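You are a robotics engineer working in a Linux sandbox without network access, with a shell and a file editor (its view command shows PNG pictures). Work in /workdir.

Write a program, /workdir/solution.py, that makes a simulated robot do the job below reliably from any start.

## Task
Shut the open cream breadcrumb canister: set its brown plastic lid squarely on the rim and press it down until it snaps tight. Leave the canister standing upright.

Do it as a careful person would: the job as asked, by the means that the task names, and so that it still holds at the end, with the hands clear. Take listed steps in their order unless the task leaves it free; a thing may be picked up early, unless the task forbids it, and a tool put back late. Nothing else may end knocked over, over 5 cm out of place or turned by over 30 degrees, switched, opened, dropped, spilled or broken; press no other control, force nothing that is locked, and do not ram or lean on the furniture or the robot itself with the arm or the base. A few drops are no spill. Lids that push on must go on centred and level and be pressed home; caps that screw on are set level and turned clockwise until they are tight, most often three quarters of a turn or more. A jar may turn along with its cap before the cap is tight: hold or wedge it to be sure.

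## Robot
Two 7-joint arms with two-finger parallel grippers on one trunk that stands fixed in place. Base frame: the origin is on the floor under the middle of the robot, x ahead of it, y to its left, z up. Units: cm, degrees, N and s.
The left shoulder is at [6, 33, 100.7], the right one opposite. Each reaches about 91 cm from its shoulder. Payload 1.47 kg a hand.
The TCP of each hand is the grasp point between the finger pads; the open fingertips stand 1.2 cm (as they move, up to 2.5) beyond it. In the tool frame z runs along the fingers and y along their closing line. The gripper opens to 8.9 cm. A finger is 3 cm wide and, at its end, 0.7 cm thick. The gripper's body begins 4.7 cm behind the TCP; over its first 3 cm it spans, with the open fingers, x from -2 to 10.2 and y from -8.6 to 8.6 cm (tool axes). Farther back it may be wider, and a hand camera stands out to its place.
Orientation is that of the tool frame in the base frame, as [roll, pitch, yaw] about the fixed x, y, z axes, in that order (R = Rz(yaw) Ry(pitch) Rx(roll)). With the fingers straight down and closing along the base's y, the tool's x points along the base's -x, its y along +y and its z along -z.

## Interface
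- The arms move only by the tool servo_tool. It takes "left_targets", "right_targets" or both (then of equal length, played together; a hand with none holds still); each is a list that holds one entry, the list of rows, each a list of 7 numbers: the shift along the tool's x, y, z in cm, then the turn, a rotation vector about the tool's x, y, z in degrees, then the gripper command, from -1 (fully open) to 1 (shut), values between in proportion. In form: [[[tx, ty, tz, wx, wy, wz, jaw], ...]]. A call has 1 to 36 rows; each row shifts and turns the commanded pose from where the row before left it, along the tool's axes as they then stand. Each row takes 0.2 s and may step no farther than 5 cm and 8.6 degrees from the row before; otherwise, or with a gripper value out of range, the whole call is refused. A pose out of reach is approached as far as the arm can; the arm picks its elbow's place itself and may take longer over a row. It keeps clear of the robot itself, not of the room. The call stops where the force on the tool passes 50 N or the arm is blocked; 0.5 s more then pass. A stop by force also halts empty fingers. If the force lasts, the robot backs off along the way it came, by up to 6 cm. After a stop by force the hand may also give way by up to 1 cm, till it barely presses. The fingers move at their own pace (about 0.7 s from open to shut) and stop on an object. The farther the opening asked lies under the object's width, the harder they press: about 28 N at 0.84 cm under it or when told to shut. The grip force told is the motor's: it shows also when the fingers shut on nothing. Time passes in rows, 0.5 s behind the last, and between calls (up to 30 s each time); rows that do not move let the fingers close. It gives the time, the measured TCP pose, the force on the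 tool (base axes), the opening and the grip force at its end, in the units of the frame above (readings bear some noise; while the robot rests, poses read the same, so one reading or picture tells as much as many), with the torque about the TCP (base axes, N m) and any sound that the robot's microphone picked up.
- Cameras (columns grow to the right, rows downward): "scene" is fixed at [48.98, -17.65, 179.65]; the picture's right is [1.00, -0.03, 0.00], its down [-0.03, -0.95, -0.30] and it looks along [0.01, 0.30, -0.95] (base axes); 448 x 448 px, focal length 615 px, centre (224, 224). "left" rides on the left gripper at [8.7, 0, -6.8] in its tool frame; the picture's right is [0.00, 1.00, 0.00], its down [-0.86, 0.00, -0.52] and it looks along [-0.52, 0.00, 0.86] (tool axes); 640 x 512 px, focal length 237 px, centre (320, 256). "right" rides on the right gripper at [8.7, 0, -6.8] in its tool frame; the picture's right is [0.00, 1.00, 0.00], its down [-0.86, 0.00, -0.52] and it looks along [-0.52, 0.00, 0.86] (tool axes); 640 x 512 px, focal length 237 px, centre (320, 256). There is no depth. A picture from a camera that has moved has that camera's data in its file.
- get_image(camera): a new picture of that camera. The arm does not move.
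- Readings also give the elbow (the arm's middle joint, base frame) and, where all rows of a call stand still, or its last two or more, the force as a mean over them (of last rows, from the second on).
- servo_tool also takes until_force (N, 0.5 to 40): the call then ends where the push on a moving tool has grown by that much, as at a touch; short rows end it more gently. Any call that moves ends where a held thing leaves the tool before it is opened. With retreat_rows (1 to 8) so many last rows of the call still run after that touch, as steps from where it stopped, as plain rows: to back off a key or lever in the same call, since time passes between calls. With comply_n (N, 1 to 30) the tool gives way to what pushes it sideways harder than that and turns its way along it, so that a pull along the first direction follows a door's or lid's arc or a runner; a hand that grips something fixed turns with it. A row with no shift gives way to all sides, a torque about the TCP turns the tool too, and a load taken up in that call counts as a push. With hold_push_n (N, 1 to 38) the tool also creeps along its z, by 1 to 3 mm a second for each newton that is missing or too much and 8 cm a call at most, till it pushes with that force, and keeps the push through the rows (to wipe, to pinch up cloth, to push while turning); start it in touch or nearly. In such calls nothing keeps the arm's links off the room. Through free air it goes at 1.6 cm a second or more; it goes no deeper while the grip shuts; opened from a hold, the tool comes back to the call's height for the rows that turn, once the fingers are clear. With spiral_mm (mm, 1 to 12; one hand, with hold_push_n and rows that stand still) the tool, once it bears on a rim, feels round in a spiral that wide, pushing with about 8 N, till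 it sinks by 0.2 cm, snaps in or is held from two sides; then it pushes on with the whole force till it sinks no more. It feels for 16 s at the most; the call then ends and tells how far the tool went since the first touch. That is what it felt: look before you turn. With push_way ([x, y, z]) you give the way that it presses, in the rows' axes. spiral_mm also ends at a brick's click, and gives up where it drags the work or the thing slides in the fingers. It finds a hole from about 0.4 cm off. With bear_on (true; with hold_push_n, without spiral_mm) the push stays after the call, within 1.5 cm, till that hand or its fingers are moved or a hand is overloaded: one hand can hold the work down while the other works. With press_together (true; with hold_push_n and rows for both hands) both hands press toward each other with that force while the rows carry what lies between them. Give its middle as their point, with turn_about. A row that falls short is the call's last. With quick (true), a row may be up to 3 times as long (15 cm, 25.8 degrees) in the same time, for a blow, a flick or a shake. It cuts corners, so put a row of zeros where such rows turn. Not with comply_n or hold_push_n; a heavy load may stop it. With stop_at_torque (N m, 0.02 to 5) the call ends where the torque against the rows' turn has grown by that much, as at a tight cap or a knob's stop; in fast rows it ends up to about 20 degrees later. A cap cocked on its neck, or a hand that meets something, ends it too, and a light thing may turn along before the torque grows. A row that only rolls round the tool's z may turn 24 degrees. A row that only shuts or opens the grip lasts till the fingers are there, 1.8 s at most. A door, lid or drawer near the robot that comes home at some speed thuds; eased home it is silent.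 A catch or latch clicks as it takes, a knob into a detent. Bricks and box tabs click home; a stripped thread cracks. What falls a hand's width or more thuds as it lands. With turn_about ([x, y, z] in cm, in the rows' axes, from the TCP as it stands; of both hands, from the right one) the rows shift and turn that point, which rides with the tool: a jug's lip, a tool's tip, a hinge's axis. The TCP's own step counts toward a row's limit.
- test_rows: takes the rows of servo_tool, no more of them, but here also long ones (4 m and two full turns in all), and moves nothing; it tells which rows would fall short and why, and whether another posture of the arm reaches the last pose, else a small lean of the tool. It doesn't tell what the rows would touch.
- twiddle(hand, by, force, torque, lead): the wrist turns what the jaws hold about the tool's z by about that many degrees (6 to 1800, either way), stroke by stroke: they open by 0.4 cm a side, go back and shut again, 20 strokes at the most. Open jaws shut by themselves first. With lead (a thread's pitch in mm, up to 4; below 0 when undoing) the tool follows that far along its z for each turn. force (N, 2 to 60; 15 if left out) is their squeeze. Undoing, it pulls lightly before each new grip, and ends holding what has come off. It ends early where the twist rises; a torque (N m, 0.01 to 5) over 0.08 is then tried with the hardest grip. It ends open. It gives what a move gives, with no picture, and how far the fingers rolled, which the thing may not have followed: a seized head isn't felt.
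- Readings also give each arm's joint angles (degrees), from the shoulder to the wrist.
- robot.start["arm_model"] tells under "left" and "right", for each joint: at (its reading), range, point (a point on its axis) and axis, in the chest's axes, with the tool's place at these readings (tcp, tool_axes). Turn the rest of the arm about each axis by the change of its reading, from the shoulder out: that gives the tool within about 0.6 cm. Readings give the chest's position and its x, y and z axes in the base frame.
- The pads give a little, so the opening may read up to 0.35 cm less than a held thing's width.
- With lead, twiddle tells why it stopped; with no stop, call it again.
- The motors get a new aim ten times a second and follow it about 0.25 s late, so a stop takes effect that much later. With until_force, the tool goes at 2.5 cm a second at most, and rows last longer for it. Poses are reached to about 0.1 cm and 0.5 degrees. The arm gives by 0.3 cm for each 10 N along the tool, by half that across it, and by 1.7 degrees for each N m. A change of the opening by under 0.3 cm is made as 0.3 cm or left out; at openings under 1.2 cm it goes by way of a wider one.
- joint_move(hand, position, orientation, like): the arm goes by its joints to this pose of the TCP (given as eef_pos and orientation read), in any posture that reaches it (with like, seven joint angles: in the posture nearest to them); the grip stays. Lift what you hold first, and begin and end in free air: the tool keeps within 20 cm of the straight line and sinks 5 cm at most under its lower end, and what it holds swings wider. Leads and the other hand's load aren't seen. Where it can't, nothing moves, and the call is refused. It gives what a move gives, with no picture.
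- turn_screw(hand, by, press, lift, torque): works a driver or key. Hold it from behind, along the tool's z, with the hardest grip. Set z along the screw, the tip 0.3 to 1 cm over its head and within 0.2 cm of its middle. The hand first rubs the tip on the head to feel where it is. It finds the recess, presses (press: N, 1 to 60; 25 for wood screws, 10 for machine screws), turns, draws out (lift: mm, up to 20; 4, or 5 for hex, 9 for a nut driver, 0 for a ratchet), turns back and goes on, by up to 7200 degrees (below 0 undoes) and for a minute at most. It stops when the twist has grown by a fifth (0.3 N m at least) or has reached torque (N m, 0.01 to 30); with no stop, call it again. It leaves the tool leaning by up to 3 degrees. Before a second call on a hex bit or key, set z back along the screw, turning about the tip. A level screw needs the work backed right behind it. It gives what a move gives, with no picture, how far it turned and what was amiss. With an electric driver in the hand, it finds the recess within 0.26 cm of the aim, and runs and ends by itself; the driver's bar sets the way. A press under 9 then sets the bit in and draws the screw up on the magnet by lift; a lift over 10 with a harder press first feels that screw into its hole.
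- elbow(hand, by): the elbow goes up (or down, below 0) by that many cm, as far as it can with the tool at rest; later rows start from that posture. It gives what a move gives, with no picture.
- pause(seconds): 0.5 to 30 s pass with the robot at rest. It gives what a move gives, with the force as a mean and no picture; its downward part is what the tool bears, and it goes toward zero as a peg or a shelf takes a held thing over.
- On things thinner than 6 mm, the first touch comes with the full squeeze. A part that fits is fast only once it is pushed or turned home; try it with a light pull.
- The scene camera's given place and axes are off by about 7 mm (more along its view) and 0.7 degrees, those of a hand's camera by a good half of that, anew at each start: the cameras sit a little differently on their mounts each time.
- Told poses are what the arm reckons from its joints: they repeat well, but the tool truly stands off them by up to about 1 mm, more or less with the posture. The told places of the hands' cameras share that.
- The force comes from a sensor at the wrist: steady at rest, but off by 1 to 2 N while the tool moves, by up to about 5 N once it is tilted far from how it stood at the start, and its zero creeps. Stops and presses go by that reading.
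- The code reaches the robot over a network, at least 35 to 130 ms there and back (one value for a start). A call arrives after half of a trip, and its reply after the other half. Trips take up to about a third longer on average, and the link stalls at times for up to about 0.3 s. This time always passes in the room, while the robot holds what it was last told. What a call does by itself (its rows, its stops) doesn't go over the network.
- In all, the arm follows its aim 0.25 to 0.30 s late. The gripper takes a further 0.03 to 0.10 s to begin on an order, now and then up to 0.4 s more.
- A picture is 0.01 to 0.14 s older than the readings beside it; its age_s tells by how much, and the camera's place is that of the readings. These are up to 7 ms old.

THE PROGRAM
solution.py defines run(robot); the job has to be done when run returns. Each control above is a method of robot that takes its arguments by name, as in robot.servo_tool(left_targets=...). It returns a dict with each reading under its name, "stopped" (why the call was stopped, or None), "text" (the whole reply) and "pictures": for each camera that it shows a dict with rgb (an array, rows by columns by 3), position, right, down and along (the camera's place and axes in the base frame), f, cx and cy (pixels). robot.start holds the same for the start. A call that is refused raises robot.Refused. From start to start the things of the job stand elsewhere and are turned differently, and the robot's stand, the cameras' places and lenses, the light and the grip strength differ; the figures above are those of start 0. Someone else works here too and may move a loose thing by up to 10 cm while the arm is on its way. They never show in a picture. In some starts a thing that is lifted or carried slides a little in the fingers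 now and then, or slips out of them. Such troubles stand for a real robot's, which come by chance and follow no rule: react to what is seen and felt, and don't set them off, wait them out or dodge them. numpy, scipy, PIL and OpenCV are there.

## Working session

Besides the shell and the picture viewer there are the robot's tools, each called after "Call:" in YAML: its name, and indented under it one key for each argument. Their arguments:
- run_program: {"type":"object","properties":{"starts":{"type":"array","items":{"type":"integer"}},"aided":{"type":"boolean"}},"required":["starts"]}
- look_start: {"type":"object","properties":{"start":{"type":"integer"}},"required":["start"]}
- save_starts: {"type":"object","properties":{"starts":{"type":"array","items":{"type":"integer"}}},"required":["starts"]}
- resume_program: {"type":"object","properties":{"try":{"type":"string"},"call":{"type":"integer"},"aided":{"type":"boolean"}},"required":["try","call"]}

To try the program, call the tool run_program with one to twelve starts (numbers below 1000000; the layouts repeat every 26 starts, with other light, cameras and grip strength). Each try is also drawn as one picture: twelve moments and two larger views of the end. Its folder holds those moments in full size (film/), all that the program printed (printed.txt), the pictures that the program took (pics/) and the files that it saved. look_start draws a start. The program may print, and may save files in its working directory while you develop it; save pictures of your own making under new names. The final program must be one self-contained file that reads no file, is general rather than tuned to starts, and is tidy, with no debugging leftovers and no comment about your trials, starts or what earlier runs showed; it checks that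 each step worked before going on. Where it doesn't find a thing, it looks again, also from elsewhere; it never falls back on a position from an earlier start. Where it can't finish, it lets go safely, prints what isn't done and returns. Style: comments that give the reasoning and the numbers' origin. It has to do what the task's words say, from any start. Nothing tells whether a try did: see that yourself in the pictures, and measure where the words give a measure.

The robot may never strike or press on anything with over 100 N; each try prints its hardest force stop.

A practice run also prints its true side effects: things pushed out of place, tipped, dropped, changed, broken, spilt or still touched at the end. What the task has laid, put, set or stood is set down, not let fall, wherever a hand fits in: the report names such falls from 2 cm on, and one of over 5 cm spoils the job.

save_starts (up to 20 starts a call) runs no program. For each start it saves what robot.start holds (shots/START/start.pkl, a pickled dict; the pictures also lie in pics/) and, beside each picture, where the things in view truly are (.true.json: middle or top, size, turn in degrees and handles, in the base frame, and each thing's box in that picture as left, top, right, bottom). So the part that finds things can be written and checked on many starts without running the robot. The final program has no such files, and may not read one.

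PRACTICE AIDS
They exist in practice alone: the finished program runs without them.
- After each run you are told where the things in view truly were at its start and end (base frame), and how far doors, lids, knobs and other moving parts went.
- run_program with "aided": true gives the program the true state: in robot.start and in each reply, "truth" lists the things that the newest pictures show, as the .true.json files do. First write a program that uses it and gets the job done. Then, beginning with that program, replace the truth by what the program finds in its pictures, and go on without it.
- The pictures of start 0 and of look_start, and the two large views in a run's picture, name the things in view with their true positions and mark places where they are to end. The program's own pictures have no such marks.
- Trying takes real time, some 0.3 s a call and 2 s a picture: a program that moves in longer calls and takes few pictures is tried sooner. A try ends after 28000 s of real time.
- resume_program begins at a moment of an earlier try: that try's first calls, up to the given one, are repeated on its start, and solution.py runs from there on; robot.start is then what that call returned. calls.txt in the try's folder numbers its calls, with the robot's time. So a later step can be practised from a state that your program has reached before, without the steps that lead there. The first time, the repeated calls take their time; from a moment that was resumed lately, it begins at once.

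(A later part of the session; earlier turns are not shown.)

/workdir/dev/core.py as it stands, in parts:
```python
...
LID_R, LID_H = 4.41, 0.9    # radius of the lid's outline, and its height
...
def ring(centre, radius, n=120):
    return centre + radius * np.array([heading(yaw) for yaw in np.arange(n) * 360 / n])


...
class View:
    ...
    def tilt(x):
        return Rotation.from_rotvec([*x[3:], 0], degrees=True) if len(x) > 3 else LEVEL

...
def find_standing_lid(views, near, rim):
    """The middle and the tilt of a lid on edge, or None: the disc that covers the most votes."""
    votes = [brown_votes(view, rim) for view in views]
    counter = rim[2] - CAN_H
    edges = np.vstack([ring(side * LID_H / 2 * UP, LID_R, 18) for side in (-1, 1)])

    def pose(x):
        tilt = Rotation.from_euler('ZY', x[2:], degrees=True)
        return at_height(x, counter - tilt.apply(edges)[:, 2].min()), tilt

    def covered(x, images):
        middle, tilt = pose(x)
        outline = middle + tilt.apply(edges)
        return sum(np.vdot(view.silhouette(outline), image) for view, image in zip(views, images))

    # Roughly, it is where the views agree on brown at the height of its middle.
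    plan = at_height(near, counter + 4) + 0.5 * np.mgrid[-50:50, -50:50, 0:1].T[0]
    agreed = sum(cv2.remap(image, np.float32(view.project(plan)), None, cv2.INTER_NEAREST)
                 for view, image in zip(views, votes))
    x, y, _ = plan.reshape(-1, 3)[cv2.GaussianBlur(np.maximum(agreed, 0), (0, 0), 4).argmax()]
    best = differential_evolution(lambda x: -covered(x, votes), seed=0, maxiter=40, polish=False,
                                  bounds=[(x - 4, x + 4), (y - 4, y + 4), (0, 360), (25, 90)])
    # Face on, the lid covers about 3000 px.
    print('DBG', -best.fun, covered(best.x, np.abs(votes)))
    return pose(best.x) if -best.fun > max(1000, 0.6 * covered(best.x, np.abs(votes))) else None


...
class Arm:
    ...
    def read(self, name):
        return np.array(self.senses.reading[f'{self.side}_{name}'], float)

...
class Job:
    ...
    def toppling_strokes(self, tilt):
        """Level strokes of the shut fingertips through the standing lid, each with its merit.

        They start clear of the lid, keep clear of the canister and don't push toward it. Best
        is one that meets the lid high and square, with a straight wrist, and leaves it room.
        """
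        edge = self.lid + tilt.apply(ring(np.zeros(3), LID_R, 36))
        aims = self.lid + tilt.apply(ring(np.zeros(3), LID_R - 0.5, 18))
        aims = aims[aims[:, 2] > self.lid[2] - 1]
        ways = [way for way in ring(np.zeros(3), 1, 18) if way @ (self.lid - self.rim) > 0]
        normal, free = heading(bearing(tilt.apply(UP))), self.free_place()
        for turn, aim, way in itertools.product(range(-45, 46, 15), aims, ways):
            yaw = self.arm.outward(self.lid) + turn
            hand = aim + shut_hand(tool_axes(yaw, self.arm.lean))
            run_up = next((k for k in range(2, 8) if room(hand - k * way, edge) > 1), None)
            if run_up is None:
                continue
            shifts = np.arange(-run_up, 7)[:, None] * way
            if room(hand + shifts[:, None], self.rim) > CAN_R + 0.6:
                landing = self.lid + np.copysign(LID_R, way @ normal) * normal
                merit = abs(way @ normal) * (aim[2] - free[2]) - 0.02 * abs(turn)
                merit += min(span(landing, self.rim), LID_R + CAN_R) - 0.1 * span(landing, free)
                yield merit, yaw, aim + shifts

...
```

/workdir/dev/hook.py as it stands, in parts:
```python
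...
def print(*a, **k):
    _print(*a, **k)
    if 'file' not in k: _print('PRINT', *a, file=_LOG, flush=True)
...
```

```bash
cd /workdir && cp dev/core_v5.py solution.py && cat dev/x19.py dev/x18.py dev/sm4.sh && cat dev/hook.py && ls runs | tail -30
```

```text
# inject: the lid is left standing at, or leaning on, the canister
def _run(robot):
    J = Job(robot); J.survey()
    key = float(robot.start['pictures']['scene']['rgb'][::50, ::50].sum())
    rng = np.random.default_rng(int(key))
    todo = [rng.uniform(22, 36), 45.0]
    real_place = J.place_lid
    def bad_place():
        lam = todo.pop(0); A = J.arm
        if not todo: J.place_lid = real_place
        out = A.outward(J.rim); base = (bearing(J.rim - J.home) - out + 180) % 360 - 180
        yaw = out + np.clip(base + rng.uniform(-30, 20), -55, 55)
        slope = np.radians(45 + lam)
        gap = rng.uniform(0.3, 2) if lam == 45 else 0.3
        mid = J.rim - (CAN_R + 0.45 + gap + LID_R * np.cos(slope)) * heading(yaw) + rng.uniform(-0.7, 0.7) * heading(yaw + 90)
        mid[2] = J.rim[2] - CAN_H + LID_R * np.sin(slope) + 0.45 * np.cos(slope) + 0.2
        A.rise(J.rim[2] + 9); J.check_grip()
        A.go(at_height(mid - 4 * heading(yaw), J.rim[2] + 9), tool_axes(yaw, lam))
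        roll = 178.0 * (1 if A.read('joint angles')[6] > 0 else -1)
        A.play([np.r_[np.zeros(5), roll / 12]] * 12); J.check_grip()
        axes = tool_axes(yaw, lam, roll)
        centre = J.held - tool_axes(0, 45).T @ UP * 0.45
        A.go(mid - 3 * heading(yaw) + 0.6 * UP - axes @ centre, axes, step=1.0, guarded=True)
        A.go(mid - axes @ centre, axes, step=0.3, guarded=True)
        _l('EV stand', 45 + lam, yaw - out, mid); J.held = None; A.set_opening(OPENING)
        A.head_for(A.place - 4 * axes[:, 2], axes, 0.2); A.rise(J.rim[2] + 13); J.lid = mid
        J.come_over_lid()
    J.place_lid = bad_place
    J.survey = lambda: None
    try: J.do(); _l('EV done', _T)
    except GiveUp as e: _l('EV giveup', e)
    J.clear_hand(); J.arm.park()
# resume from a standing lid
def _run(robot):
    J = Job(robot)
    J.rim = np.array([60.7, 15.6, 102.0]); J.lid = np.array([59., 11., 104.]); J.home = np.array([48.8, -3.5, 90.9])
    J.arms[0].leaning = True; J.arm = J.arms[0]
    J.survey = lambda: None
    try: J.do(); _l('EV done', _T)
    except GiveUp as e: _l('EV giveup', e)
    J.clear_hand(); J.arm.park()
for d in "$@"; do echo "=== $d"; grep -E "PRINT|== drag|== turn|== standing|== topple|EV|locate_lid IMG|topple servo.*until|== locate|Trace|Error" $d/log.txt | sed -E 's/ rim .*tilt/ tilt/; s/ held.*//; s/ q \[[^]]*\]//; s/array//g; s/ +/ /g' | cut -c1-170; done


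# ---- development wrapper
import sys as _sys, traceback as _tb
np.set_printoptions(precision=2, suppress=True, linewidth=220)
_LOG = open('log.txt', 'w')
_T = {}
def _l(*a): print(*a, file=_LOG, flush=True)
def _who():
    f = _sys._getframe(2); names = []
    while f:
        s = f.f_locals.get('self')
        if isinstance(s, Job) and f.f_code.co_name not in ('do', 'one_round', '_w'): names.append(f.f_code.co_name)
        f = f.f_back
    return '/'.join(names[::-1])
class _Spy:
    def __init__(s, robot): s._r = robot; s.start = robot.start; s.Refused = robot.Refused; s.n = 0; s.side = 'left'
    def __getattr__(s, name):
        f = getattr(s._r, name)
        def g(**kw):
            r = f(**kw); s.n += 1
            for t in r.get('truth', []) or []:
                if t['name'] == 'breadcrumb canister': _T['rim'] = np.array([*t['centre'][:2], t['foot_top_z'][1], t['tilt']])
                if t['name'] == 'breadcrumb canister lid': _T['lid'] = np.array([*t['centre'][:2], t['centre'][2] + 0.5 * abs(np.cos(np.radians(t['tilt']))), t['tilt']])
            if name == 'get_image': _l(s.n, _who(), 'IMG', kw['camera'], 'true lid', _T.get('lid'), 'rim', _T.get('rim')); return r
            h = kw.get('hand') or ('left' if 'left_targets' in kw else 'right' if 'right_targets' in kw else s.side); s.side = h
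            if name == 'pause' and not r.get('heard'): return r
            rows = kw.get(h + '_targets')
            _l(s.n, _who(), name[:5], h[0], '' if rows is None else 'n%d' % len(rows[0]), {k[:7]: v for k, v in kw.items() if k in ('until_force', 'hold_push_n')} or '',
               np.array(r[h + '_eef_pos']), np.array(r[h + '_orientation']).round(1), 'F', np.array(r[h + '_wrist_force']), 'w', r[h + '_width'], 'q', [round(q) for q in r[h + '_joint angles']], 't', r['time'], (r['stopped'] or '')[:60], r.get('heard', ''))
            return r
        return g
def _wrap(name):
    f = getattr(Job, name)
    def _w(self, *a, **k):
        out = f(self, *a, **k)
        if name == 'try_seat': _l('  ## off', (self.arm.place + self.arm.axes @ self.held - self.rim))
        _l('  ==', name, 'lid', self.lid, 'rim', self.rim, 'tilt %.1f' % np.degrees(self.tilt.magnitude()), 'UPSIDE' if self.upside_down else '', 'held', self.held, '' if isinstance(out, (View, tuple)) else out, self.arm.mount if name in ('measure_rim', 'pick') else '')
        return out
    setattr(Job, name, _w)
for _n in ('survey', 'locate_lid', 'measure_rim', 'pick', 'see_held', 'check_rim', 'try_seat', 'press', 'canister_hangs_on', 'drag', 'turn_over', 'carry', 'canister_unmoved'): _wrap(_n)
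_find_rim = find_rim
def find_rim(view, z):
    r = _find_rim(view, z); _l('     rim seen', r); return r
_run = run
_print = print
def print(*a, **k):
    _print(*a, **k)
    if 'file' not in k: _print('PRINT', *a, file=_LOG, flush=True)
def run(robot):
    try: _run(_Spy(robot))
    except Exception: _l(_tb.format_exc()); raise
_wrap('topple')
_fsl = find_standing_lid
def find_standing_lid(*a):
    r = _fsl(*a); _l('  == standing', r and (r[0], r[1].apply(UP)), 'true', _T.get('lid')); return r
044_start111
044_start112
044_start113
044_start114
044_start116
045_start116
046_start12
046_start38
046_start64
046_start90
047_start13
047_start14
047_start15
047_start16
047_start17
047_start18
047_start19
047_start20
047_start21
047_start22
047_start23
047_start24
048_start0
049_start22
050_start14
050_start19
050_start2
050_start23
050_start6
050_start8
```

```bash
cd /workdir && python - <<'E'
s=open('dev/core.py').read()
s=s.replace("""    print('DBG', -best.fun, covered(best.x, np.abs(votes)))
""","")
old=s[s.index("        They start clear of the lid, keep clear of the canister and don't push toward it. Best"):s.index("        edge = self.lid + tilt.apply(ring(np.zeros(3), LID_R, 36))")]
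s=s.replace(old,'''        They start clear of the lid, keep clear of the canister and don't push toward it. Best
        is one that meets its face high up and tips it; next one that meets its edge at half
        height and rolls it off its prop. Then count a straight wrist and room where it lands.
        """
''')
s=s.replace("""                merit = abs(way @ normal) * (aim[2] - free[2]) - 0.02 * abs(turn)
""","""                square = (way @ normal) ** 2
                merit = (2 * square - 1) * (aim[2] - self.lid[2]) + 3 * square - 0.02 * abs(turn)
""")
open('dev/core.py','w').write(s)
E
awk 'length>100' dev/core.py; cat dev/core.py dev/hook.py dev/x19.py > solution.py; ls runs/047_start13; bash dev/sm4.sh runs/050_start* | head -150
```

```text
calls.txt
film
film.png
pics
printed.txt
solution.py
=== runs/050_start14
9 locate_lid IMG left true lid [45.3 -7.1 90.9 0. ] rim [ 56.6 3. 102. 0. ]
 == locate_lid lid [45.19 -7.06 90.85] tilt 0.0 
EV stand 74.94434714871991 55.0 [50.79 0.88 94.53]
 == standing (([50.79, 0.88, 94.38]), ([-0.93, -0.34, 0.17])) true [50.9 0.8 94.45 72. ]
128 topple servo l n10 {'until_f': 8.0} [50.02 7.88 98.03] [-179.9 -44.7 -35.7] F [0.4 0.4 0.3] w 0.0 t 199.4 
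129 topple servo l n31 {'until_f': 3} [48.88 5.77 98.05] [-179.9 -44.9 -35.6] F [0.4 0.5 0.4] w 0.0 t 202.0 stopped in row 10 (left hand): the force on the tool changed 
 == topple lid [47.45 -0.15 90.85] tilt 0.0 
 == standing (([51.35, 0.75, 94.38]), ([-0.85, -0.49, 0.17])) true [51. 0.6 94.46 71. ]
192 topple servo l n10 {'until_f': 8.0} [49.93 7.5 98.07] [-179.7 -44.5 -35.4] F [0.7 0. 0.5] w 0.0 t 285.7 
193 topple servo l n30 {'until_f': 3} [48.82 5.5 98.1 ] [179.7 -44.8 -35.5] F [0.1 0.1 0.1] w 0.0 t 288.2 stopped in row 10 (left hand): the force on the tool changed 
 == topple lid [47.45 -0.48 90.85] tilt 0.0 
 == standing (([51.05, 0.42, 94.25]), ([-0.81, -0.47, 0.34])) true [51. 0.3 94.47 70. ]
256 topple servo l n11 {'until_f': 8.0} [49.99 7.34 97.87] [-179.9 -44.6 -35.7] F [0.5 0.3 0.5] w 0.0 t 370.8 
257 topple servo l n31 {'until_f': 3} [48.69 5.28 98. ] [-179.9 -44.6 -35.6] F [0.5 0.9 1.3] w 0.0 t 373.4 stopped in row 11 (left hand): the force on the tool changed 
 == topple lid [47.44 -0.64 90.85] tilt 0.0 
 == standing (([51.34, 0.26, 94.38]), ([-0.85, -0.49, 0.17])) true [51.1 0.1 94.48 69. ]
320 topple servo l n11 {'until_f': 8.0} [49.51 7.35 96.83] [-179.8 -44.8 -36. ] F [0.5 0.4 0.5] w 0.0 t 458.1 
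321 topple servo l n31 {'until_f': 3} [45.03 -0.45 96.84] [-179.8 -44.9 -36. ] F [0.7 0.6 0.5] w 0.0 t 464.9 
 == topple lid [47.01 -0.68 90.85] tilt 0.0 
334 locate_lid IMG left true lid [ 46.2 -5.4 90.9 180. ] rim [ 56.6 3. 102. 0. ]
 == locate_lid lid [46.24 -5.38 91.08] tilt 0.0 UPSIDE
 == turn_over lid [46.41 -5.41 97.21] tilt 0.0 UPSIDE
380 locate_lid IMG left true lid [42.4 -3.3 90.9 0. ] rim [ 56.6 3. 102. 0. ]
 == locate_lid lid [42.44 -3.42 90.78] tilt 0.0 
EV stand 90.0 55.0 [50.93 1.04 94.57]
440 locate_lid IMG left true lid [ 46.5 -1.4 90.9 180. ] rim [ 56.6 3. 102. 0. ]
 == locate_lid lid [46.49 -1.44 91.11] tilt 0.0 UPSIDE
 == turn_over lid [46.67 -1.52 97.31] tilt 0.0 UPSIDE
485 locate_lid IMG left true lid [42.5 -0.4 90.9 0. ] rim [ 56.6 3. 102. 0. ]
 == locate_lid lid [42.6 -0.52 90.74] tilt 0.0 
541 locate_lid IMG left true lid [ 56.6 3. 102.5 0. ] rim [ 56.6 3. 102. 0. ]
 == locate_lid lid [ 56.57 3.04 102.31] tilt 1.2 
557 locate_lid IMG left true lid [ 56.6 3. 102.4 0. ] rim [ 56.6 3. 102. 0. ]
 == locate_lid lid [ 56.58 2.98 102.18] tilt 1.4 
EV done {'rim': ([ 56.6, 3. , 102. , 0. ]), 'lid': ([ 56.6, 3. , 102.4, 0. ])}
=== runs/050_start19
9 locate_lid IMG left true lid [45.3 -7.1 90.9 0. ] rim [ 52.5 9. 102. 0. ]
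 == locate_lid lid [45.28 -6.79 91.06] tilt 0.0 
EV stand 70.70757031406121 55.0 [46.74 6.05 94.62]
 == standing (([46.74, 6.05, 94.4 ]), ([-0.81, -0.47, 0.34])) true [46.9 6.1 94.4 67. ]
128 topple servo l n11 {'until_f': 8.0} [45.66 12.87 98.04] [-179.9 -45.1 -33.3] F [-0.3 -0.5 -0.3] w 0.0 t 203.6 
129 topple servo l n30 {'until_f': 3} [44.47 10.9 98.11] [-180. -45.1 -33.3] F [ 0. -0.6 -0.1] w 0.0 t 206.1 stopped in row 10 (left hand): the force on the tool changed 
 == topple lid [43.13 4.98 91.01] tilt 0.0 
 == standing (([46.95, 5.89, 94.4 ]), ([-0.81, -0.47, 0.34])) true [46.9 5.9 94.4 66. ]
216 topple servo l n12 {'until_f': 8.0} [45.26 12.95 96.85] [-179.8 -45.1 -33.6] F [-0.7 -0.8 0. ] w 0.0 t 310.6 
217 topple servo l n31 {'until_f': 3} [44.36 11.43 96.97] [-179.8 -45.4 -33.4] F [-0.6 -0.4 0.6] w 0.0 t 312.9 stopped in row 8 (left hand): the force on the tool changed
 == topple lid [42.73 5.01 91.01] tilt 0.0 
 == standing (([47.09, 5.7 , 94.4 ]), ([-0.81, -0.47, 0.34])) true [47. 5.7 94.41 65. ]
304 topple servo l n12 {'until_f': 8.0} [45.25 12.81 96.76] [-180. -44.4 -33.6] F [-0.3 -0.6 0.5] w 0.0 t 425.5 
305 topple servo l n31 {'until_f': 3} [41.07 4.77 96.78] [179.9 -45.2 -33.5] F [-0.5 -0.5 0.6] w 0.0 t 432.4 
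 == topple lid [42.86 4.82 91.01] tilt 0.0 
318 locate_lid IMG left true lid [ 46.5 -2.8 90.9 180. ] rim [ 52.5 9. 102. 0. ]
 == locate_lid lid [46.49 -2.79 91.24] tilt 0.0 UPSIDE
 == turn_over lid [46.53 -2.93 97.33] tilt 0.0 UPSIDE
359 locate_lid IMG left true lid [42.6 -3. 90.9 0. ] rim [ 52.5 9. 102. 0. ]
 == locate_lid lid [42.58 -3.07 90.83] tilt 0.0 
EV stand 90.0 55.0 [47.32 5.55 94.75]
412 locate_lid IMG left true lid [ 43.6 4. 90.9 180. ] rim [ 52.5 9. 102. 0. ]
 == locate_lid lid [43.61 4.03 91.24] tilt 0.0 UPSIDE
 == turn_over lid [43.69 3.92 97.25] tilt 0.0 UPSIDE
453 locate_lid IMG left true lid [40.6 3.2 90.9 0. ] rim [ 52.5 9. 102. 0. ]
 == locate_lid lid [40.62 3.08 90.8 ] tilt 0.0 
PRINT Starting over, as the left hand stays 0.3 cm short of a pose.
485 locate_lid IMG left true lid [40.6 3.2 90.9 0. ] rim [ 52.5 9. 102. 0. ]
 == locate_lid lid [40.8 2.91 90.56] tilt 0.0 
 == drag lid [42.82 -2.74 90.56] tilt 0.0 
508 locate_lid IMG left true lid [42.6 -0.8 90.9 0. ] rim [ 52.5 9. 102. 0. ]
 == locate_lid lid [42.72 -1.09 90.58] tilt 0.0 
567 locate_lid IMG left true lid [ 52.5 9. 102.5 0. ] rim [ 52.5 9. 102. 0. ]
 == locate_lid lid [ 52.42 8.96 102.43] tilt 1.2 
583 locate_lid IMG left true lid [ 52.6 9. 102.4 0. ] rim [ 52.6 9. 102. 0. ]
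 == locate_lid lid [ 52.5 8.94 102.31] tilt 0.3 
EV done {'rim': ([ 52.6, 9. , 102. , 0. ]), 'lid': ([ 52.6, 9. , 102.4, 0. ])}
=== runs/050_start2
9 locate_lid IMG left true lid [45.3 -7.1 90.9 0. ] rim [ 54. 4.7 102. 0. ]
 == locate_lid lid [44.73 -6.74 90.81] tilt 0.0 
EV stand 72.39822866283653 55.0 [48.32 1.78 94.59]
 == standing (([48.32, 1.78, 94.35]), ([-0.81, -0.47, 0.34])) true [48.5 1.7 94.4 66. ]
128 topple servo l n11 {'until_f': 8.0} [47.22 8.73 97.99] [180. -45. -36.2] F [-0.3 -0.9 0.3] w 0.0 t 202.6 
129 topple servo l n31 {'until_f': 3} [42.85 0.86 97.83] [-179.9 -45. -36.3] F [-0.2 -1. 0.1] w 0.0 t 209.5 
 == topple lid [44.7 0.72 90.95] tilt 0.0 
 == standing (([48.28, 1.49, 94.35]), ([-0.88, -0.32, 0.34])) true [48.5 1.5 94.41 65. ]
216 topple servo l n12 {'until_f': 8.0} [47.22 8.82 96.75] [-179.9 -45.2 -36.8] F [-0.3 -0.8 0.2] w 0.0 t 318.7 
217 topple servo l n30 {'until_f': 3} [46.49 7.53 96.73] [-179.9 -45. -36.8] F [-0.3 -1. 0.2] w 0.0 t 320.7 stopped in row 7 (left hand): the force on the tool changed 
 == topple lid [44.68 0.86 90.95] tilt 0.0 
 == standing (([48.48, 1.43, 94.35]), ([-0.88, -0.32, 0.34])) true [48.6 1.2 94.33 63. ]
304 topple servo l n11 {'until_f': 8.0} [46.85 8.56 97.89] [-179.6 -44.9 -22.1] F [-0.3 -0.5 0.4] w 0.0 t 430.3 
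305 topple servo l n31 {'until_f': 3} [46.5 6.15 97.97] [-179.6 -45. -22.1] F [-0.4 -0.1 0.4] w 0.0 t 433.0 stopped in row 10 (left hand): the force on the tool changed 
 == topple lid [47.09 -0.08 90.95] tilt 0.0 
 == standing (([48.89, 1.12, 94.35]), ([-0.88, -0.32, 0.34])) true [48.6 1. 94.33 62. ]
368 topple servo l n10 {'until_f': 8.0} [52.8 -4.38 98.89] [-179.7 -44.9 8.4] F [-0.8 0.3 0.2] w 0.0 t 515.5 
369 topple servo l n36 {'until_f': 3} [50.58 -2.56 98.97] [-179.7 -44.8 8.3] F [-0.5 0.4 -0.2] w 0.0 t 518.4 stopped in row 12 (left hand): the force on the tool changed 
 == topple lid [46.88 2.32 90.95] tilt 0.0 
 == standing (([48.38, 1.42, 94.35]), ([-0.81, -0.47, 0.34])) true [48.3 1.3 94.34 61. ]
432 topple servo l n12 {'until_f': 8.0} [46.73 8.44 96.74] [179.9 -44.8 -36.6] F [-0.5 -1. 0.5] w 0.0 t 603.9 
433 topple servo l n30 {'until_f': 3} [45.81 6.9 96.76] [179.9 -44.8 -36.7] F [-0.6 -1.2 0.5] w 0.0 t 606.1 stopped in row 8 (left hand): the force on the tool changed 
 == topple lid [44.15 0.54 90.95] tilt 0.0 
 == standing (([48.05, 0.24, 94.35]), ([-0.72, -0.6 , 0.34])) true [48.4 0.7 94.18 56. ]
496 topple servo l n11 {'until_f': 8.0} [46.63 7.01 97.89] [-179.7 -45.1 -38.2] F [-0.1 -0.9 0. ] w 0.0 t 694.0 
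497 topple servo l n31 {'until_f': 3} [42.18 -0.93 97.96] [-179.7 -45.2 -37.8] F [-0.4 -1.1 -0.1] w 0.0 t 700.8 
 == topple lid [43.89 -1.06 90.95] tilt 0.0 
 == standing (([48.39, 0.74, 94.46]), ([0.77, 0.64, 0. ])) true [48.4 0.7 94.18 56. ]
560 topple servo l n9 {'until_f': 8.0} [46.75 5.85 99.22] [-179.7 -44.9 -52.3] F [-0.1 -1.7 0.2] w 0.0 t 782.7 
561 topple servo l n27 {'until_f': 3} [42.64 -1.2 99.24] [-179.7 -44.9 -52.3] F [-0.2 -1.8 0. ] w 0.0 t 788.7 
 == topple lid [44.27 -1.67 90.95] tilt 0.0 
 == standing (([48.47, 0.73, 94.46]), ([0.77, 0.64, 0. ])) true [48.4 0.7 94.18 56. ]
624 topple servo l n9 {'until_f': 8.0} [46.83 5.76 99.3 ] [-179.8 -44.8 -52.5] F [ 0.1 -2.1 0.3] w 0.0 t 871.5 
625 topple servo l n27 {'until_f': 3} [42.7 -1.26 99.25] [179.8 -45.4 -52.2] F [-0.1 -1.8 0.3] w 0.0 t 877.6 
 == topple lid [44.36 -1.67 90.95] tilt 0.0 
 == standing (([48.56, 0.73, 94.46]), ([0.77, 0.64, 0. ])) true [48.4 0.7 94.18 56. ]
688 topple servo l n10 {'until_f': 8.0} [46.5 7.02 98.26] [179.9 -45.1 -37.1] F [ 0. -1.3 0.4] w 0.0 t 956.5 
689 topple servo l n31 {'until_f': 3} [42. -0.86 98.05] [-180. -45.1 -37.1] F [-0.1 -1.2 0.2] w 0.0 t 963.5 
 == topple lid [43.88 -1.01 90.95] tilt 0.0 
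 == standing (([48.38, 0.79, 94.46]), ([-0.77, -0.64, 0. ])) true [48.4 0.7 94.18 56. ]
752 topple servo l n9 {'until_f': 8.0} [46.68 5.88 99.22] [180. -44.9 -52.4] F [ 0.3 -1.5 0.3] w 0.0 t 1050.4 
753 topple servo l n27 {'until_f': 3} [42.81 -1.03 99.23] [-179.9 -44.9 -52.4] F [ 0.2 -1.3 0.5] w 0.0 t 1056.4 
 == topple lid [44.27 -1.61 90.95] tilt 0.0 
 == standing (([48.47, 0.79, 94.46]), ([0.77, 0.64, 0. ])) true [48.4 0.7 94.18 56. ]
816 topple servo l n9 {'until_f': 8.0} [46.74 5.85 99.22] [-179.9 -45. -52.1] F [ 0. -1.4 0.8] w 0.0 t 1138.7 
817 topple servo l n27 {'until_f': 3} [42.84 -1.05 99.24] [179.5 -45.2 -52.1] F [ 0.1 -1.5 0.5] w 0.0 t 1144.7 
 == topple lid [44.35 -1.62 90.95] tilt 0.0 
 == standing (([48.55, 0.78, 94.46]), ([0.77, 0.64, 0. ])) true [48.4 0.7 94.18 56. ]
880 topple servo l n10 {'until_f': 8.0} [46.38 7.1 98.06] [179.8 -45.2 -37.2] F [-0.2 -1.3 1.2] w 0.0 t 1227.7 
881 topple servo l n31 {'until_f': 3} [42.06 -0.87 98.1 ] [-179.5 -44.8 -37.6] F [-0.2 -1.1 0.7] w 0.0 t 1234.5 
 == topple lid [43.87 -0.96 90.95] tilt 0.0 
 == standing (([48.37, 0.84, 94.46]), ([-0.77, -0.64, 0. ])) true [48.4 0.7 94.18 56. ]
946 topple servo l n9 {'until_f': 8.0} [46.77 5.83 99.19] [-179.7 -45.1 -52.3] F [ 0. -1.6 1. ] w 0.0 t 1319.6 
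947 topple servo l n27 {'until_f': 3} [42.58 -1.15 99.33] [179.4 -44.8 -51.7] F [ 0. -1.6 1. ] w 0.0 t 1325.6 
 == topple lid [44.26 -1.56 90.95] tilt 0.0 
 == standing (([48.46, 0.84, 94.46]), ([0.77, 0.64, 0. ])) true [48.4 0.7 94.18 56. ]
1010 topple servo l n9 {'until_f': 8.0} [46.85 5.95 99.24] [179.9 -44.9 -52. ] F [-0.1 -1.8 1.1] w 0.0 t 1410.8 
1011 topple servo l n27 {'until_f': 3} [42.74 -1.11 99.26] [180. -44.9 -52.1] F [-0.1 -1.8 0.9] w 0.0 t 1416.8 
 == topple lid [44.34 -1.57 90.95] tilt 0.0 
 == standing (([48.24, 0.53, 94.35]), ([-0.72, -0.6 , 0.34])) true [48.4 0.7 94.18 56. ]
1074 topple servo l n11 {'until_f': 8.0} [46.73 7.39 97.89] [179.9 -44.9 -37.6] F [-0.4 -1.6 0.9] w 0.0 t 1499.9 
1075 topple servo l n31 {'until_f': 3} [42.29 -0.62 97.91] [180. -44.9 -37.6] F [ 0. -1.5 0.6] w 0.0 t 1506.8 
 == topple lid [44.08 -0.77 90.95] tilt 0.0 
 == standing (([48.28, 0.43, 94.35]), ([-0.72, -0.6 , 0.34])) true [48.4 0.7 94.18 56. ]
1138 topple servo l n10 {'until_f': 8.0} [46.43 7.07 98.87] [180. -45. -37.5] F [-0.3 -1.6 0.9] w 0.0 t 1592.3 
1139 topple servo l n31 {'until_f': 3} [45.04 -1.99 98.89] [180. -45. -37.6] F [-0.5 -1.7 1. ] w 0.0 t 1599.2 
 == topple lid [46.58 -1.91 90.95] tilt 0.0 
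 == standing (([48.38, 0.49, 94.35]), ([-0.72, -0.6 , 0.34])) true [48.4 0.7 94.18 56. ]
1202 topple servo l n10 {'until_f': 8.0} [46.68 7.12 98.9 ] [-179.8 -45. -37.6] F [-0.2 -1.8 1.2] w 0.0 t 1682.7 
1203 topple servo l n31 {'until_f': 3} [45.14 -1.85 99.18] [-179.8 -45. -37.6] F [-0.2 -2.1 0.9] w 0.0 t 1689.5 
 == topple lid [46.68 -1.85 90.95] tilt 0.0 
 == standing None true [48.4 0.7 94.18 56. ]
 == topple lid [46.68 -1.85 90.95] tilt 0.0 
EV giveup the lid is no longer to be found
=== runs/050_start23
```

Call:
run_program:
  starts: [2,6,8,14,19,23]
  aided: true

```text
start 2: the program ran to its end; ended at 578 s after 377 calls; force stops 0; side effects: none; picture: runs/051_start2/film.png
truly, at the start (base frame, cm): breadcrumb canister middle [54.0, 4.7, 96.0], turned 151.0 degrees; breadcrumb canister lid middle [45.3, -7.1, 90.4], turned -135.0 degrees
truly, at the end (base frame, cm): breadcrumb canister middle [54.0, 4.7, 96.0], turned 151.0 degrees
truly, parts that move: top right drawer unit drawer slides from 0 (shut) to 475 (open) mm: 0 at the start, 0 to 0 on the way, 0 at the end; second right drawer unit drawer slides from 0 (shut) to 475 (open) mm: 0 at the start, 0 to 0 on the way, 0 at the end; third right drawer unit drawer slides from 0 (shut) to 475 (open) mm: 0 at the start, 0 to 0 on the way, 0 at the end

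start 6: the program ran to its end; ended at 619 s after 451 calls; force stops 0; side effects: none; picture: runs/051_start6/film.png
truly, at the start (base frame, cm): breadcrumb canister middle [63.7, 10.5, 96.0], turned 36.0 degrees; breadcrumb canister lid middle [48.8, -10.6, 90.4], turned -135.0 degrees
truly, at the end (base frame, cm): breadcrumb canister middle [63.7, 10.6, 96.0], turned 36.0 degrees
truly, parts that move: top right drawer unit drawer slides from 0 (shut) to 475 (open) mm: 0 at the start, 0 to 0 on the way, 0 at the end; second right drawer unit drawer slides from 0 (shut) to 475 (open) mm: 0 at the start, 0 to 0 on the way, 0 at the end; third right drawer unit drawer slides from 0 (shut) to 475 (open) mm: 0 at the start, 0 to 0 on the way, 0 at the end
Starting over, as the lid has slipped out of the fingers.

start 8: the program ran to its end; ended at 191 s after 128 calls; force stops 0; side effects: none; picture: runs/051_start8/film.png
truly, at the start (base frame, cm): breadcrumb canister middle [63.8, 6.7, 96.0], turned -6.0 degrees; breadcrumb canister lid middle [52.3, -14.1, 90.4], turned -135.0 degrees
truly, at the end (base frame, cm): breadcrumb canister middle [63.8, 6.7, 96.0], turned -6.0 degrees
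truly, parts that move: top right drawer unit drawer slides from 0 (shut) to 475 (open) mm: 0 at the start, 0 to 0 on the way, 0 at the end; second right drawer unit drawer slides from 0 (shut) to 475 (open) mm: 0 at the start, 0 to 0 on the way, 0 at the end; third right drawer unit drawer slides from 0 (shut) to 475 (open) mm: 0 at the start, 0 to 0 on the way, 0 at the end

start 14: the program ran to its end; ended at 873 s after 610 calls; force stops 0; side effects: none; picture: runs/051_start14/film.png
truly, at the start (base frame, cm): breadcrumb canister middle [56.6, 3.0, 96.0], turned 31.0 degrees; breadcrumb canister lid middle [45.3, -7.1, 90.4], turned -135.0 degrees
truly, at the end (base frame, cm): breadcrumb canister middle [56.6, 3.0, 96.0], turned 31.0 degrees
truly, parts that move: top right drawer unit drawer slides from 0 (shut) to 475 (open) mm: 0 at the start, 0 to 0 on the way, 0 at the end

start 19: the program ran to its end; ended at 929 s after 649 calls; force stops 0; side effects: none; picture: runs/051_start19/film.png
truly, at the start (base frame, cm): breadcrumb canister middle [52.5, 9.0, 96.0], turned 38.0 degrees; breadcrumb canister lid middle [45.3, -7.1, 90.4], turned -135.0 degrees; top right drawer unit drawer middle [53.6, -11.2, 78.1], slid to 0.0 (shut 0.0, open 47.5); baking tray middle [71.8, -19.4, 90.9], turned -135.0 degrees
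truly, at the end (base frame, cm): breadcrumb canister middle [52.6, 9.0, 96.0], turned 38.0 degrees; breadcrumb canister lid middle [52.6, 9.0, 101.9], turned 140.0 degrees
truly, parts that move: top right drawer unit drawer slides from 0 (shut) to 475 (open) mm: 0 at the start, 0 to 0 on the way, 0 at the end; second right drawer unit drawer slides from 0 (shut) to 475 (open) mm: 0 at the start, 0 to 0 on the way, 0 at the end

start 23: the program ran to its end; ended at 599 s after 406 calls; force stops 0; side effects: crumb can/cap on the floor; picture: runs/051_start23/film.png
truly, at the start (base frame, cm): breadcrumb canister middle [55.4, 17.3, 96.0], turned 25.0 degrees; breadcrumb canister lid middle [45.3, -7.1, 90.4], turned -135.0 degrees
truly, at the end (base frame, cm): breadcrumb canister middle [55.4, 17.3, 96.0], turned 25.0 degrees
truly, parts that move: top right drawer unit drawer slides from 0 (shut) to 475 (open) mm: 0 at the start, 0 to 0 on the way, 0 at the end; second right drawer unit drawer slides from 0 (shut) to 475 (open) mm: 0 at the start, 0 to 0 on the way, 0 at the end; third right drawer unit drawer slides from 0 (shut) to 475 (open) mm: 0 at the start, 0 to 0 on the way, 0 at the end
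Starting over, as the fingers found no counter behind the lid.
```

```bash
cd /workdir && cp dev/core_v5.py solution.py; bash dev/sm4.sh runs/051_start* | grep -v "until_f': 8" | grep -v "== locate_lid" | cut -c1-150 | head -150
```

```text
=== runs/051_start14
9 locate_lid IMG left true lid [45.3 -7.1 90.9 0. ] rim [ 56.6 3. 102. 0. ]
EV stand 74.94434714871991 55.0 [50.79 0.88 94.56]
 == standing (([50.93, 0.76, 94.3 ]), ([-0.84, -0.44, 0.32])) true [50.8 0.7 94.48 69. ]
130 topple servo l n30 {'until_f': 3} [49.01 5.82 98.01] [179.9 -44.9 -35.3] F [0.6 0.3 0.3] w 0.0 t 193.1 stopped in row 9 (left hand): the force on 
 == topple lid [47.42 -0.28 90.88] tilt 0.0 
 == standing (([51.01, 0.48, 94.28]), ([-0.83, -0.45, 0.34])) true [50.9 0.5 94.48 69. ]
194 topple servo l n31 {'until_f': 3} [48.96 5.55 97.91] [-179.8 -44.9 -36. ] F [0.4 0.4 0.4] w 0.0 t 277.9 stopped in row 10 (left hand): the force o
 == topple lid [47.47 -0.56 90.88] tilt 0.0 
 == standing (([51.05, 0.19, 94.25]), ([-0.82, -0.45, 0.36])) true [50.9 0.2 94.4 67. ]
282 topple servo l n31 {'until_f': 3} [44.96 -0.47 96.67] [179.6 -45. -35.9] F [0.7 0.3 0.2] w 0.0 t 396.1 
 == topple lid [46.91 -0.65 90.88] tilt 0.0 
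295 locate_lid IMG left true lid [ 46.2 -5.7 90.9 180. ] rim [ 56.6 3. 102. 0. ]
 == turn_over lid [46.69 -6.31 97.14] tilt 0.0 UPSIDE
340 locate_lid IMG left true lid [43.1 -3.7 90.9 0. ] rim [ 56.6 3. 102. 0. ]
EV stand 90.0 55.0 [50.99 1.04 94.58]
393 locate_lid IMG left true lid [ 47.7 -2.4 90.9 180. ] rim [ 56.6 3. 102. 0. ]
 == turn_over lid [47.99 -2.5 97.21] tilt 0.0 UPSIDE
439 locate_lid IMG left true lid [ 53.6 -5.3 90.9 180. ] rim [ 56.6 3. 102. 0. ]
458 locate_lid IMG right true lid [ 53.6 -5.3 90.9 180. ] rim [ 56.6 3. 102. 0. ]
 == drag lid [47.44 -6.51 91.74] tilt 0.0 UPSIDE
497 locate_lid IMG right true lid [ 48.2 -6.2 90.9 180. ] rim [ 56.6 3. 102. 0. ]
 == turn_over lid [50.1 -5.08 97.26] tilt 0.0 UPSIDE
538 locate_lid IMG right true lid [47.9 -8.5 90.9 0. ] rim [ 56.6 3. 102. 0. ]
590 locate_lid IMG right true lid [ 56.6 3. 102.5 0. ] rim [ 56.6 3. 102. 0. ]
606 locate_lid IMG right true lid [ 56.6 3. 102.4 0. ] rim [ 56.6 3. 102. 0. ]
EV done {'rim': ([ 56.6, 3. , 102. , 0. ]), 'lid': ([ 56.6, 3. , 102.4, 0. ])}
=== runs/051_start19
9 locate_lid IMG left true lid [45.3 -7.1 90.9 0. ] rim [ 52.5 9. 102. 0. ]
EV stand 70.70757031406121 55.0 [46.73 6.11 94.63]
 == standing (([46.93, 6.29, 94.42]), ([-0.81, -0.47, 0.35])) true [46.9 6.1 94.4 67. ]
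129 topple servo l n30 {'until_f': 3} [44.79 11.17 98.07] [-180. -44.9 -32.8] F [ 0.1 -0.4 0. ] w 0.0 t 193.2 stopped in row 10 (left hand): the force
 == topple lid [43.32 5.23 91.02] tilt 0.0 
 == standing (([47.18, 5.73, 94.38]), ([-0.81, -0.45, 0.38])) true [47.2 5.5 94.41 65. ]
193 topple servo l n31 {'until_f': 3} [44.65 11.25 96.75] [-179.6 -45.1 -34. ] F [-0.7 -0.5 0. ] w 0.0 t 279.6 stopped in row 9 (left hand): the force
 == topple lid [43.03 4.88 91.02] tilt 0.0 
 == standing (([47.2 , 5.43, 94.36]), ([-0.77, -0.5 , 0.39])) true [47.2 5.3 94.42 64. ]
281 topple servo l n30 {'until_f': 3} [44.38 10.83 96.74] [-179.8 -45.1 -34. ] F [-0.5 -0.6 0.4] w 0.0 t 393.4 stopped in row 8 (left hand): the force
 == topple lid [42.84 4.48 91.02] tilt 0.0 
 == standing (([47.21, 5. , 94.31]), ([-0.74, -0.52, 0.42])) true [47.2 4.9 94.34 61. ]
369 topple servo l n30 {'until_f': 3} [40.54 3.77 96.68] [-179.7 -45.1 -19.6] F [-0.6 -0.7 0.2] w 0.0 t 511.9 
 == topple lid [42.72 3.98 91.02] tilt 0.0 
 == standing (([47.17, 4.08, 93.86]), ([-0.6 , -0.51, 0.62])) true [47.2 3.8 93.93 49. ]
433 topple servo l n30 {'until_f': 3} [43.49 2.57 97.08] [-179.8 -45.3 -35.1] F [-0.4 -0.7 0.4] w 0.0 t 600.7 
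 == topple lid [45.02 2.51 91.02] tilt 0.0 
445 locate_lid IMG right true lid [45.7 2.3 90.9 0. ] rim [ 52.5 9. 102. 0. ]
EV stand 90.0 17.134702403448287 [49.98 3.29 94.68]
 == standing (([44.53, -3.62, 92.37]), ([0.32, 0.29, 0.9 ])) true [ 54.2 -12.2 115.59 13. ]
567 topple servo r n34 {'until_f': 3} [ 35.69 -10.83 95.78] [-179.9 -44.9 37.3] F [ 1. -0.4 -0.1] w 8.87 t 808.0 
 == topple lid [38.07 -9.19 90.97] tilt 0.0 
576 locate_lid IMG right true lid [37.2 -9.7 90.9 0. ] rim [ 52.5 9. 102. 0. ]
629 locate_lid IMG right true lid [ 52.5 9. 102.5 0. ] rim [ 52.5 9. 102. 0. ]
645 locate_lid IMG right true lid [ 52.6 9. 102.4 0. ] rim [ 52.6 9. 102. 0. ]
EV done {'rim': ([ 52.6, 9. , 102. , 0. ]), 'lid': ([ 52.6, 9. , 102.4, 0. ])}
=== runs/051_start2
9 locate_lid IMG left true lid [45.3 -7.1 90.9 0. ] rim [ 54. 4.7 102. 0. ]
EV stand 72.39822866283653 55.0 [48.34 1.77 94.59]
 == standing (([48.56, 1.93, 94.42]), ([-0.85, -0.45, 0.27])) true [48.7 1.8 94.46 71. ]
131 topple servo l n31 {'until_f': 3} [42.44 1.31 96.8 ] [179.8 -44.9 -36. ] F [-0.3 -1. 0. ] w 0.0 t 207.4 
 == topple lid [44.4 1.08 90.95] tilt 0.0 
140 locate_lid IMG left true lid [ 43.5 -2.7 90.9 180. ] rim [ 54. 4.7 102. 0. ]
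 == turn_over lid [43.87 -3.28 97.16] tilt 0.0 UPSIDE
183 locate_lid IMG left true lid [40.3 -2.5 90.9 0. ] rim [ 54. 4.7 102. 0. ]
EV stand 90.0 55.0 [49.18 1.95 94.64]
237 locate_lid IMG left true lid [ 44.9 0.6 90.9 180. ] rim [ 54. 4.7 102. 0. ]
 == drag lid [44.99 -5.44 91.13] tilt 0.0 UPSIDE
260 locate_lid IMG left true lid [ 45.1 -5.1 90.9 180. ] rim [ 54. 4.7 102. 0. ]
 == turn_over lid [45.18 -5.25 97.22] tilt 0.0 UPSIDE
301 locate_lid IMG left true lid [41.8 -3.5 90.9 0. ] rim [ 54. 4.7 102. 0. ]
357 locate_lid IMG left true lid [ 54. 4.7 102.5 0. ] rim [ 54. 4.7 102. 0. ]
373 locate_lid IMG left true lid [ 54. 4.7 102.4 0. ] rim [ 54. 4.7 102. 0. ]
EV done {'rim': ([ 54. , 4.7, 102. , 0. ]), 'lid': ([ 54. , 4.7, 102.4, 0. ])}
=== runs/051_start23
9 locate_lid IMG left true lid [45.3 -7.1 90.9 0. ] rim [ 55.4 17.3 102. 0. ]
EV stand 72.14837340594966 55.0 [49.98 13.94 94.56]
 == standing (([50.18, 14.05, 94.34]), ([-0.75, -0.57, 0.33])) true [50.2 14. 94.48 69. ]
131 topple servo l n30 {'until_f': 3} [43.45 12.94 96.98] [180. -45.1 -23.3] F [-0.7 -0.1 -0.4] w 0.0 t 200.9 
 == topple lid [45.53 12.92 90.93] tilt 0.0 
144 locate_lid IMG left true lid [ 46.3 7.8 90.9 180. ] rim [ 55.4 17.3 102. 0. ]
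 == turn_over lid [46.82 7.44 97.3 ] tilt 0.0 UPSIDE
189 locate_lid IMG left true lid [42.7 7.9 90.9 0. ] rim [ 55.4 17.3 102. 0. ]
PRINT Starting over, as the fingers found no counter behind the lid.
217 locate_lid IMG left true lid [42.7 7.9 90.9 0. ] rim [ 55.4 17.3 102. 0. ]
 == drag lid [44.02 1.97 90.77] tilt 0.0 
240 locate_lid IMG left true lid [44.2 3.2 90.9 0. ] rim [ 55.4 17.3 102. 0. ]
EV stand 90.0 55.0 [51.21 13.91 94.63]
 == standing (([42.9 , 11.93, 92.45]), ([0.4 , 0.23, 0.89])) true [ 55.7 -1.1 115.96 24. ]
344 topple servo l n34 {'until_f': 3} [33.87 7.04 96.1 ] [180. -44.9 -29.5] F [ 0.1 -0.1 0. ] w 8.88 t 526.1 
 == topple lid [36.06 6.98 90.92] tilt 0.0 
 == standing None true [ 35.2 6.3 107.95 25. ]
 == topple lid [36.06 6.98 90.92] tilt 0.0 
EV giveup the lid is no longer to be found
=== runs/051_start6
9 locate_lid IMG left true lid [ 48.8 -10.6 90.9 0. ] rim [ 63.7 10.5 102. 0. ]
EV stand 67.96060105011918 55.0 [57.78 7.49 94.46]
 == standing (([57.75, 7.57, 94.18]), ([-0.74, -0.52, 0.43])) true [57.7 7.5 94.33 62. ]
129 topple servo l n30 {'until_f': 3} [55.31 12.24 97.71] [179.8 -44.8 -25.9] F [-1.2 -0.7 2.2] w 0.0 t 192.3 stopped in row 10 (left hand): the force
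 == topple lid [53.98 6.49 90.91] tilt 0.0 
 == standing (([57.96, 7.25, 94.09]), ([-0.7 , -0.52, 0.48])) true [57.9 7.1 94.35 60. ]
217 topple servo l n31 {'until_f': 3} [55.15 11.41 97.53] [-179.8 -45. -26.2] F [-1. -0.9 2.4] w 0.0 t 308.2 stopped in row 13 (left hand): the force 
 == topple lid [54.19 6.2 90.91] tilt 0.0 
 == standing (([58.03, 6.55, 93.95]), ([-0.68, -0.48, 0.55])) true [58. 6.4 94.19 55. ]
281 topple servo l n34 {'until_f': 3} [51.45 5.44 96.23] [179.9 -45. -27.1] F [-1. -0.9 2.5] w 0.0 t 404.9 
 == topple lid [53.61 5.58 90.91] tilt 0.0 
290 locate_lid IMG left true lid [56.4 4.5 90.9 0. ] rim [ 63.7 10.5 102. 0. ]
309 locate_lid IMG right true lid [56.4 4.5 90.9 0. ] rim [ 63.7 10.5 102. 0. ]
PRINT Starting over, as the lid has slipped out of the fingers.
369 locate_lid IMG right true lid [58.8 2.1 90.9 0. ] rim [ 63.7 10.6 102. 0. ]
431 locate_lid IMG right true lid [ 63.7 10.6 102.5 0. ] rim [ 63.7 10.6 102. 0. ]
447 locate_lid IMG right true lid [ 63.7 10.6 102.4 0. ] rim [ 63.7 10.6 102. 0. ]
EV done {'rim': ([ 63.7, 10.6, 102. , 0. ]), 'lid': ([ 63.7, 10.6, 102.4, 0. ])}
=== runs/051_start8
9 locate_lid IMG left true lid [ 52.3 -14.1 90.9 0. ] rim [ 63.8 6.7 102. 0. ]
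EV stand 71.52205069477719 55.0 [57.91 4.03 94.61]
 == standing None true [58.2 3.9 94.49 68. ]
 == topple lid [57.91 4.03 94.61] tilt 0.0 
EV giveup the lid is no longer to be found
```

```bash
cd /workdir && cat dev/t_stand2.py; ls runs/051_start8/pics | tail -40; tail -30 runs/051_start8/log.txt | cut -c1-200
```

```text
import sys,json,time,glob,re,os,numpy as np,cv2
os.environ['OMP_NUM_THREADS']='1'
sys.path.insert(0,'dev')
from core import *
from PIL import Image
from multiprocessing import Pool
def load(f):
    d=json.load(open(f[:-4]+'.json')); d['rgb']=np.array(Image.open(f).convert('RGB')); return d
cases=[]
for d in sys.argv[1:]:
    pics=sorted([f for f in glob.glob(d+'/pics/*.png') if not os.path.basename(f).startswith('000')],key=lambda f:int(os.path.basename(f).split('_')[0]))
    k=0; group=[]; mounts={}; last=None
    for line in open(d+'/log.txt'):
        if ' IMG ' in line:
            if 'topple' in line and 'scene' not in line:
                group.append(pics[k])
            side=line.split(' IMG ')[1].split()[0]
            m=re.findall(r'rim \[(.*?)\]',line); rim=np.array(m[0].split(),float)[:3]
            if side!='scene': last=side
            k+=1
        if '== pick' in line or '== measure_rim' in line: mounts[last]=np.array(re.findall(r'\[([^\[]*?)\]\s*$',line)[0].split(),float)
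        if '== standing' in line:
            t=np.array(re.findall(r'true \[(.*?)\]',line)[0].split(),float)
            cases.append((d,group[-7:],mounts.get(last,np.zeros(6)),rim,t)); group=[]
seen=set(); cs=[]
for c in cases:
    key=(c[0],tuple(c[4]))
    if key not in seen: seen.add(key); cs.append(c)
def do(c):
    d,g,m,rim,t=c
    views=[View(load(f),m) for f in g]
    rims=[r for r in (find_rim(v,102) for v in views) if r is not None]
    rim=at_height(np.median(rims,0),102.0)
    t0=time.time(); f=find_standing_lid(views,t[:3]+[3,-2,0],rim)
    s='None' if f is None else 'err %s tilt %.0f vs %.0f yaw %.0f'%((f[0]-t[:3]).round(1),np.degrees(np.arccos(f[1].apply(UP)[2])),t[3],bearing(f[1].apply(UP)))
    return '%s %s %s %.0fs'%(d[-8:],os.path.basename(g[0]),s,time.time()-t0)
with Pool(4) as p:
    for r in p.imap(do,cs): print(r,flush=True)
050_left.json
050_left.png
059_left.json
059_left.png
063_left.json
063_left.png
070_left.json
070_left.png
088_left.json
088_left.png
093_left.json
093_left.png
097_left.json
097_left.png
102_left.json
102_left.png
106_left.json
106_left.png
111_left.json
111_left.png
116_left.json
116_left.png
118_scene.json
118_scene.png
121_left.json
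121_left.png
125_left.json
125_left.png
130_left.json
130_left.png
134_left.json
134_left.png
139_left.json
139_left.png
143_left.json
143_left.png
148_left.json
148_left.png
150_scene.json
150_scene.png
93 locate_lid/search/views_of servo l n7  [ 61.24 -10.05 116.09] [179.5 -44.8 -37.5] F [-0.8  0.4  0. ] w 8.89 q [35, 14, 3, 88, -1, 33, 1] t 141.1  
95 locate_lid/search/views_of IMG left true lid [58.2   3.9  94.49 68.  ] rim [ 63.8   6.7 102.    0. ]
97 locate_lid/search/views_of/scene IMG scene true lid [58.2   3.9  94.49 68.  ] rim [ 63.8   6.7 102.    0. ]
98 topple/views_of servo l n6  [ 56.2    5.04 109.97] [-179.7  -45.   -29.6] F [-0.9  0.6  0. ] w 8.89 q [30, -9, -1, 126, 0, 18, 0] t 146.5  
100 topple/views_of IMG left true lid [58.2   3.9  94.49 68.  ] rim [ 63.8   6.7 102.    0. ]
102 topple/views_of servo l n3  [ 56.21   5.01 116.17] [-179.7  -45.   -29.6] F [-0.8  0.6 -0.1] w 8.89 q [30, -11, 0, 117, 0, 29, 0] t 150.1  
104 topple/views_of IMG left true lid [58.2   3.9  94.49 68.  ] rim [ 63.8   6.7 102.    0. ]
106 topple/views_of servo l n6  [ 72.08   4.91 116.09] [179.4 -45.1 -22.3] F [-1.   1.1 -0.4] w 8.89 q [25, 18, -3, 83, 2, 34, 0] t 154.4  
108 topple/views_of IMG left true lid [58.2   3.9  94.49 68.  ] rim [ 63.8   6.7 102.    0. ]
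110 topple/views_of servo l n7  [ 60.84  19.71 116.04] [179.9 -45.1 -13.7] F [-1.5  0.2 -0.6] w 8.89 q [25, -13, -11, 120, -5, 28, 3] t 158.8  
112 topple/views_of IMG left true lid [58.2   3.9  94.49 68.  ] rim [ 63.8   6.7 102.    0. ]
114 topple/views_of servo l n7  [ 43.19  14.3  116.  ] [-179.5  -45.2  -27. ] F [-1.1  0.7 -0.2] w 8.89 q [30, -43, -2, 142, -4, 36, 3] t 163.2  
116 topple/views_of IMG left true lid [58.2   3.9  94.49 68.  ] rim [ 63.8   6.7 102.    0. ]
118 topple/views_of servo l n7  [ 43.49  -4.03 116.13] [180.  -44.9 -44.6] F [-0.9  0.4 -0.6] w 8.89 q [41, -20, 3, 126, 2, 29, -2] t 167.6  
120 topple/views_of IMG left true lid [58.2   3.9  94.49 68.  ] rim [ 63.8   6.7 102.    0. ]
122 topple/views_of servo l n7  [ 61.28  -9.99 116.  ] [179.6 -44.8 -38. ] F [-1.1  0.8 -0.3] w 8.89 q [37, 14, 1, 88, 0, 33, -1] t 172.1  
124 topple/views_of IMG left true lid [58.2   3.9  94.49 68.  ] rim [ 63.8   6.7 102.    0. ]
126 topple/views_of/scene IMG scene true lid [58.2   3.9  94.49 68.  ] rim [ 63.8   6.7 102.    0. ]
     rim seen [ 63.7    6.7  101.97]
     rim seen [ 63.71   6.7  101.96]
     rim seen None
     rim seen [ 63.7    6.74 102.06]
     rim seen [ 63.67   6.72 101.96]
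     rim seen [ 63.72   6.71 101.98]
     rim seen None
  == standing None true [58.2   3.9  94.49 68.  ]
  == topple lid [57.91  4.03 94.61] rim [ 63.7    6.71 102.08] tilt 0.0  held None False 
EV giveup the lid is no longer to be found
127 clear_hand/let_go servo l n1  [ 61.23  -9.99 116.03] [179.7 -44.9 -38. ] F [-1.   0.5  0. ] w 8.89 q [37, 14, 1, 89, 0, 33, -1] t 188.7  
128  joint l   [ 34.93  40.02 123.72] [179.9 -15.1  13.6] F [-0.3 -0.2 -0.4] w 8.89 q [-14, -38, 0, 109, 0, 94, 0] t 190.9  
```

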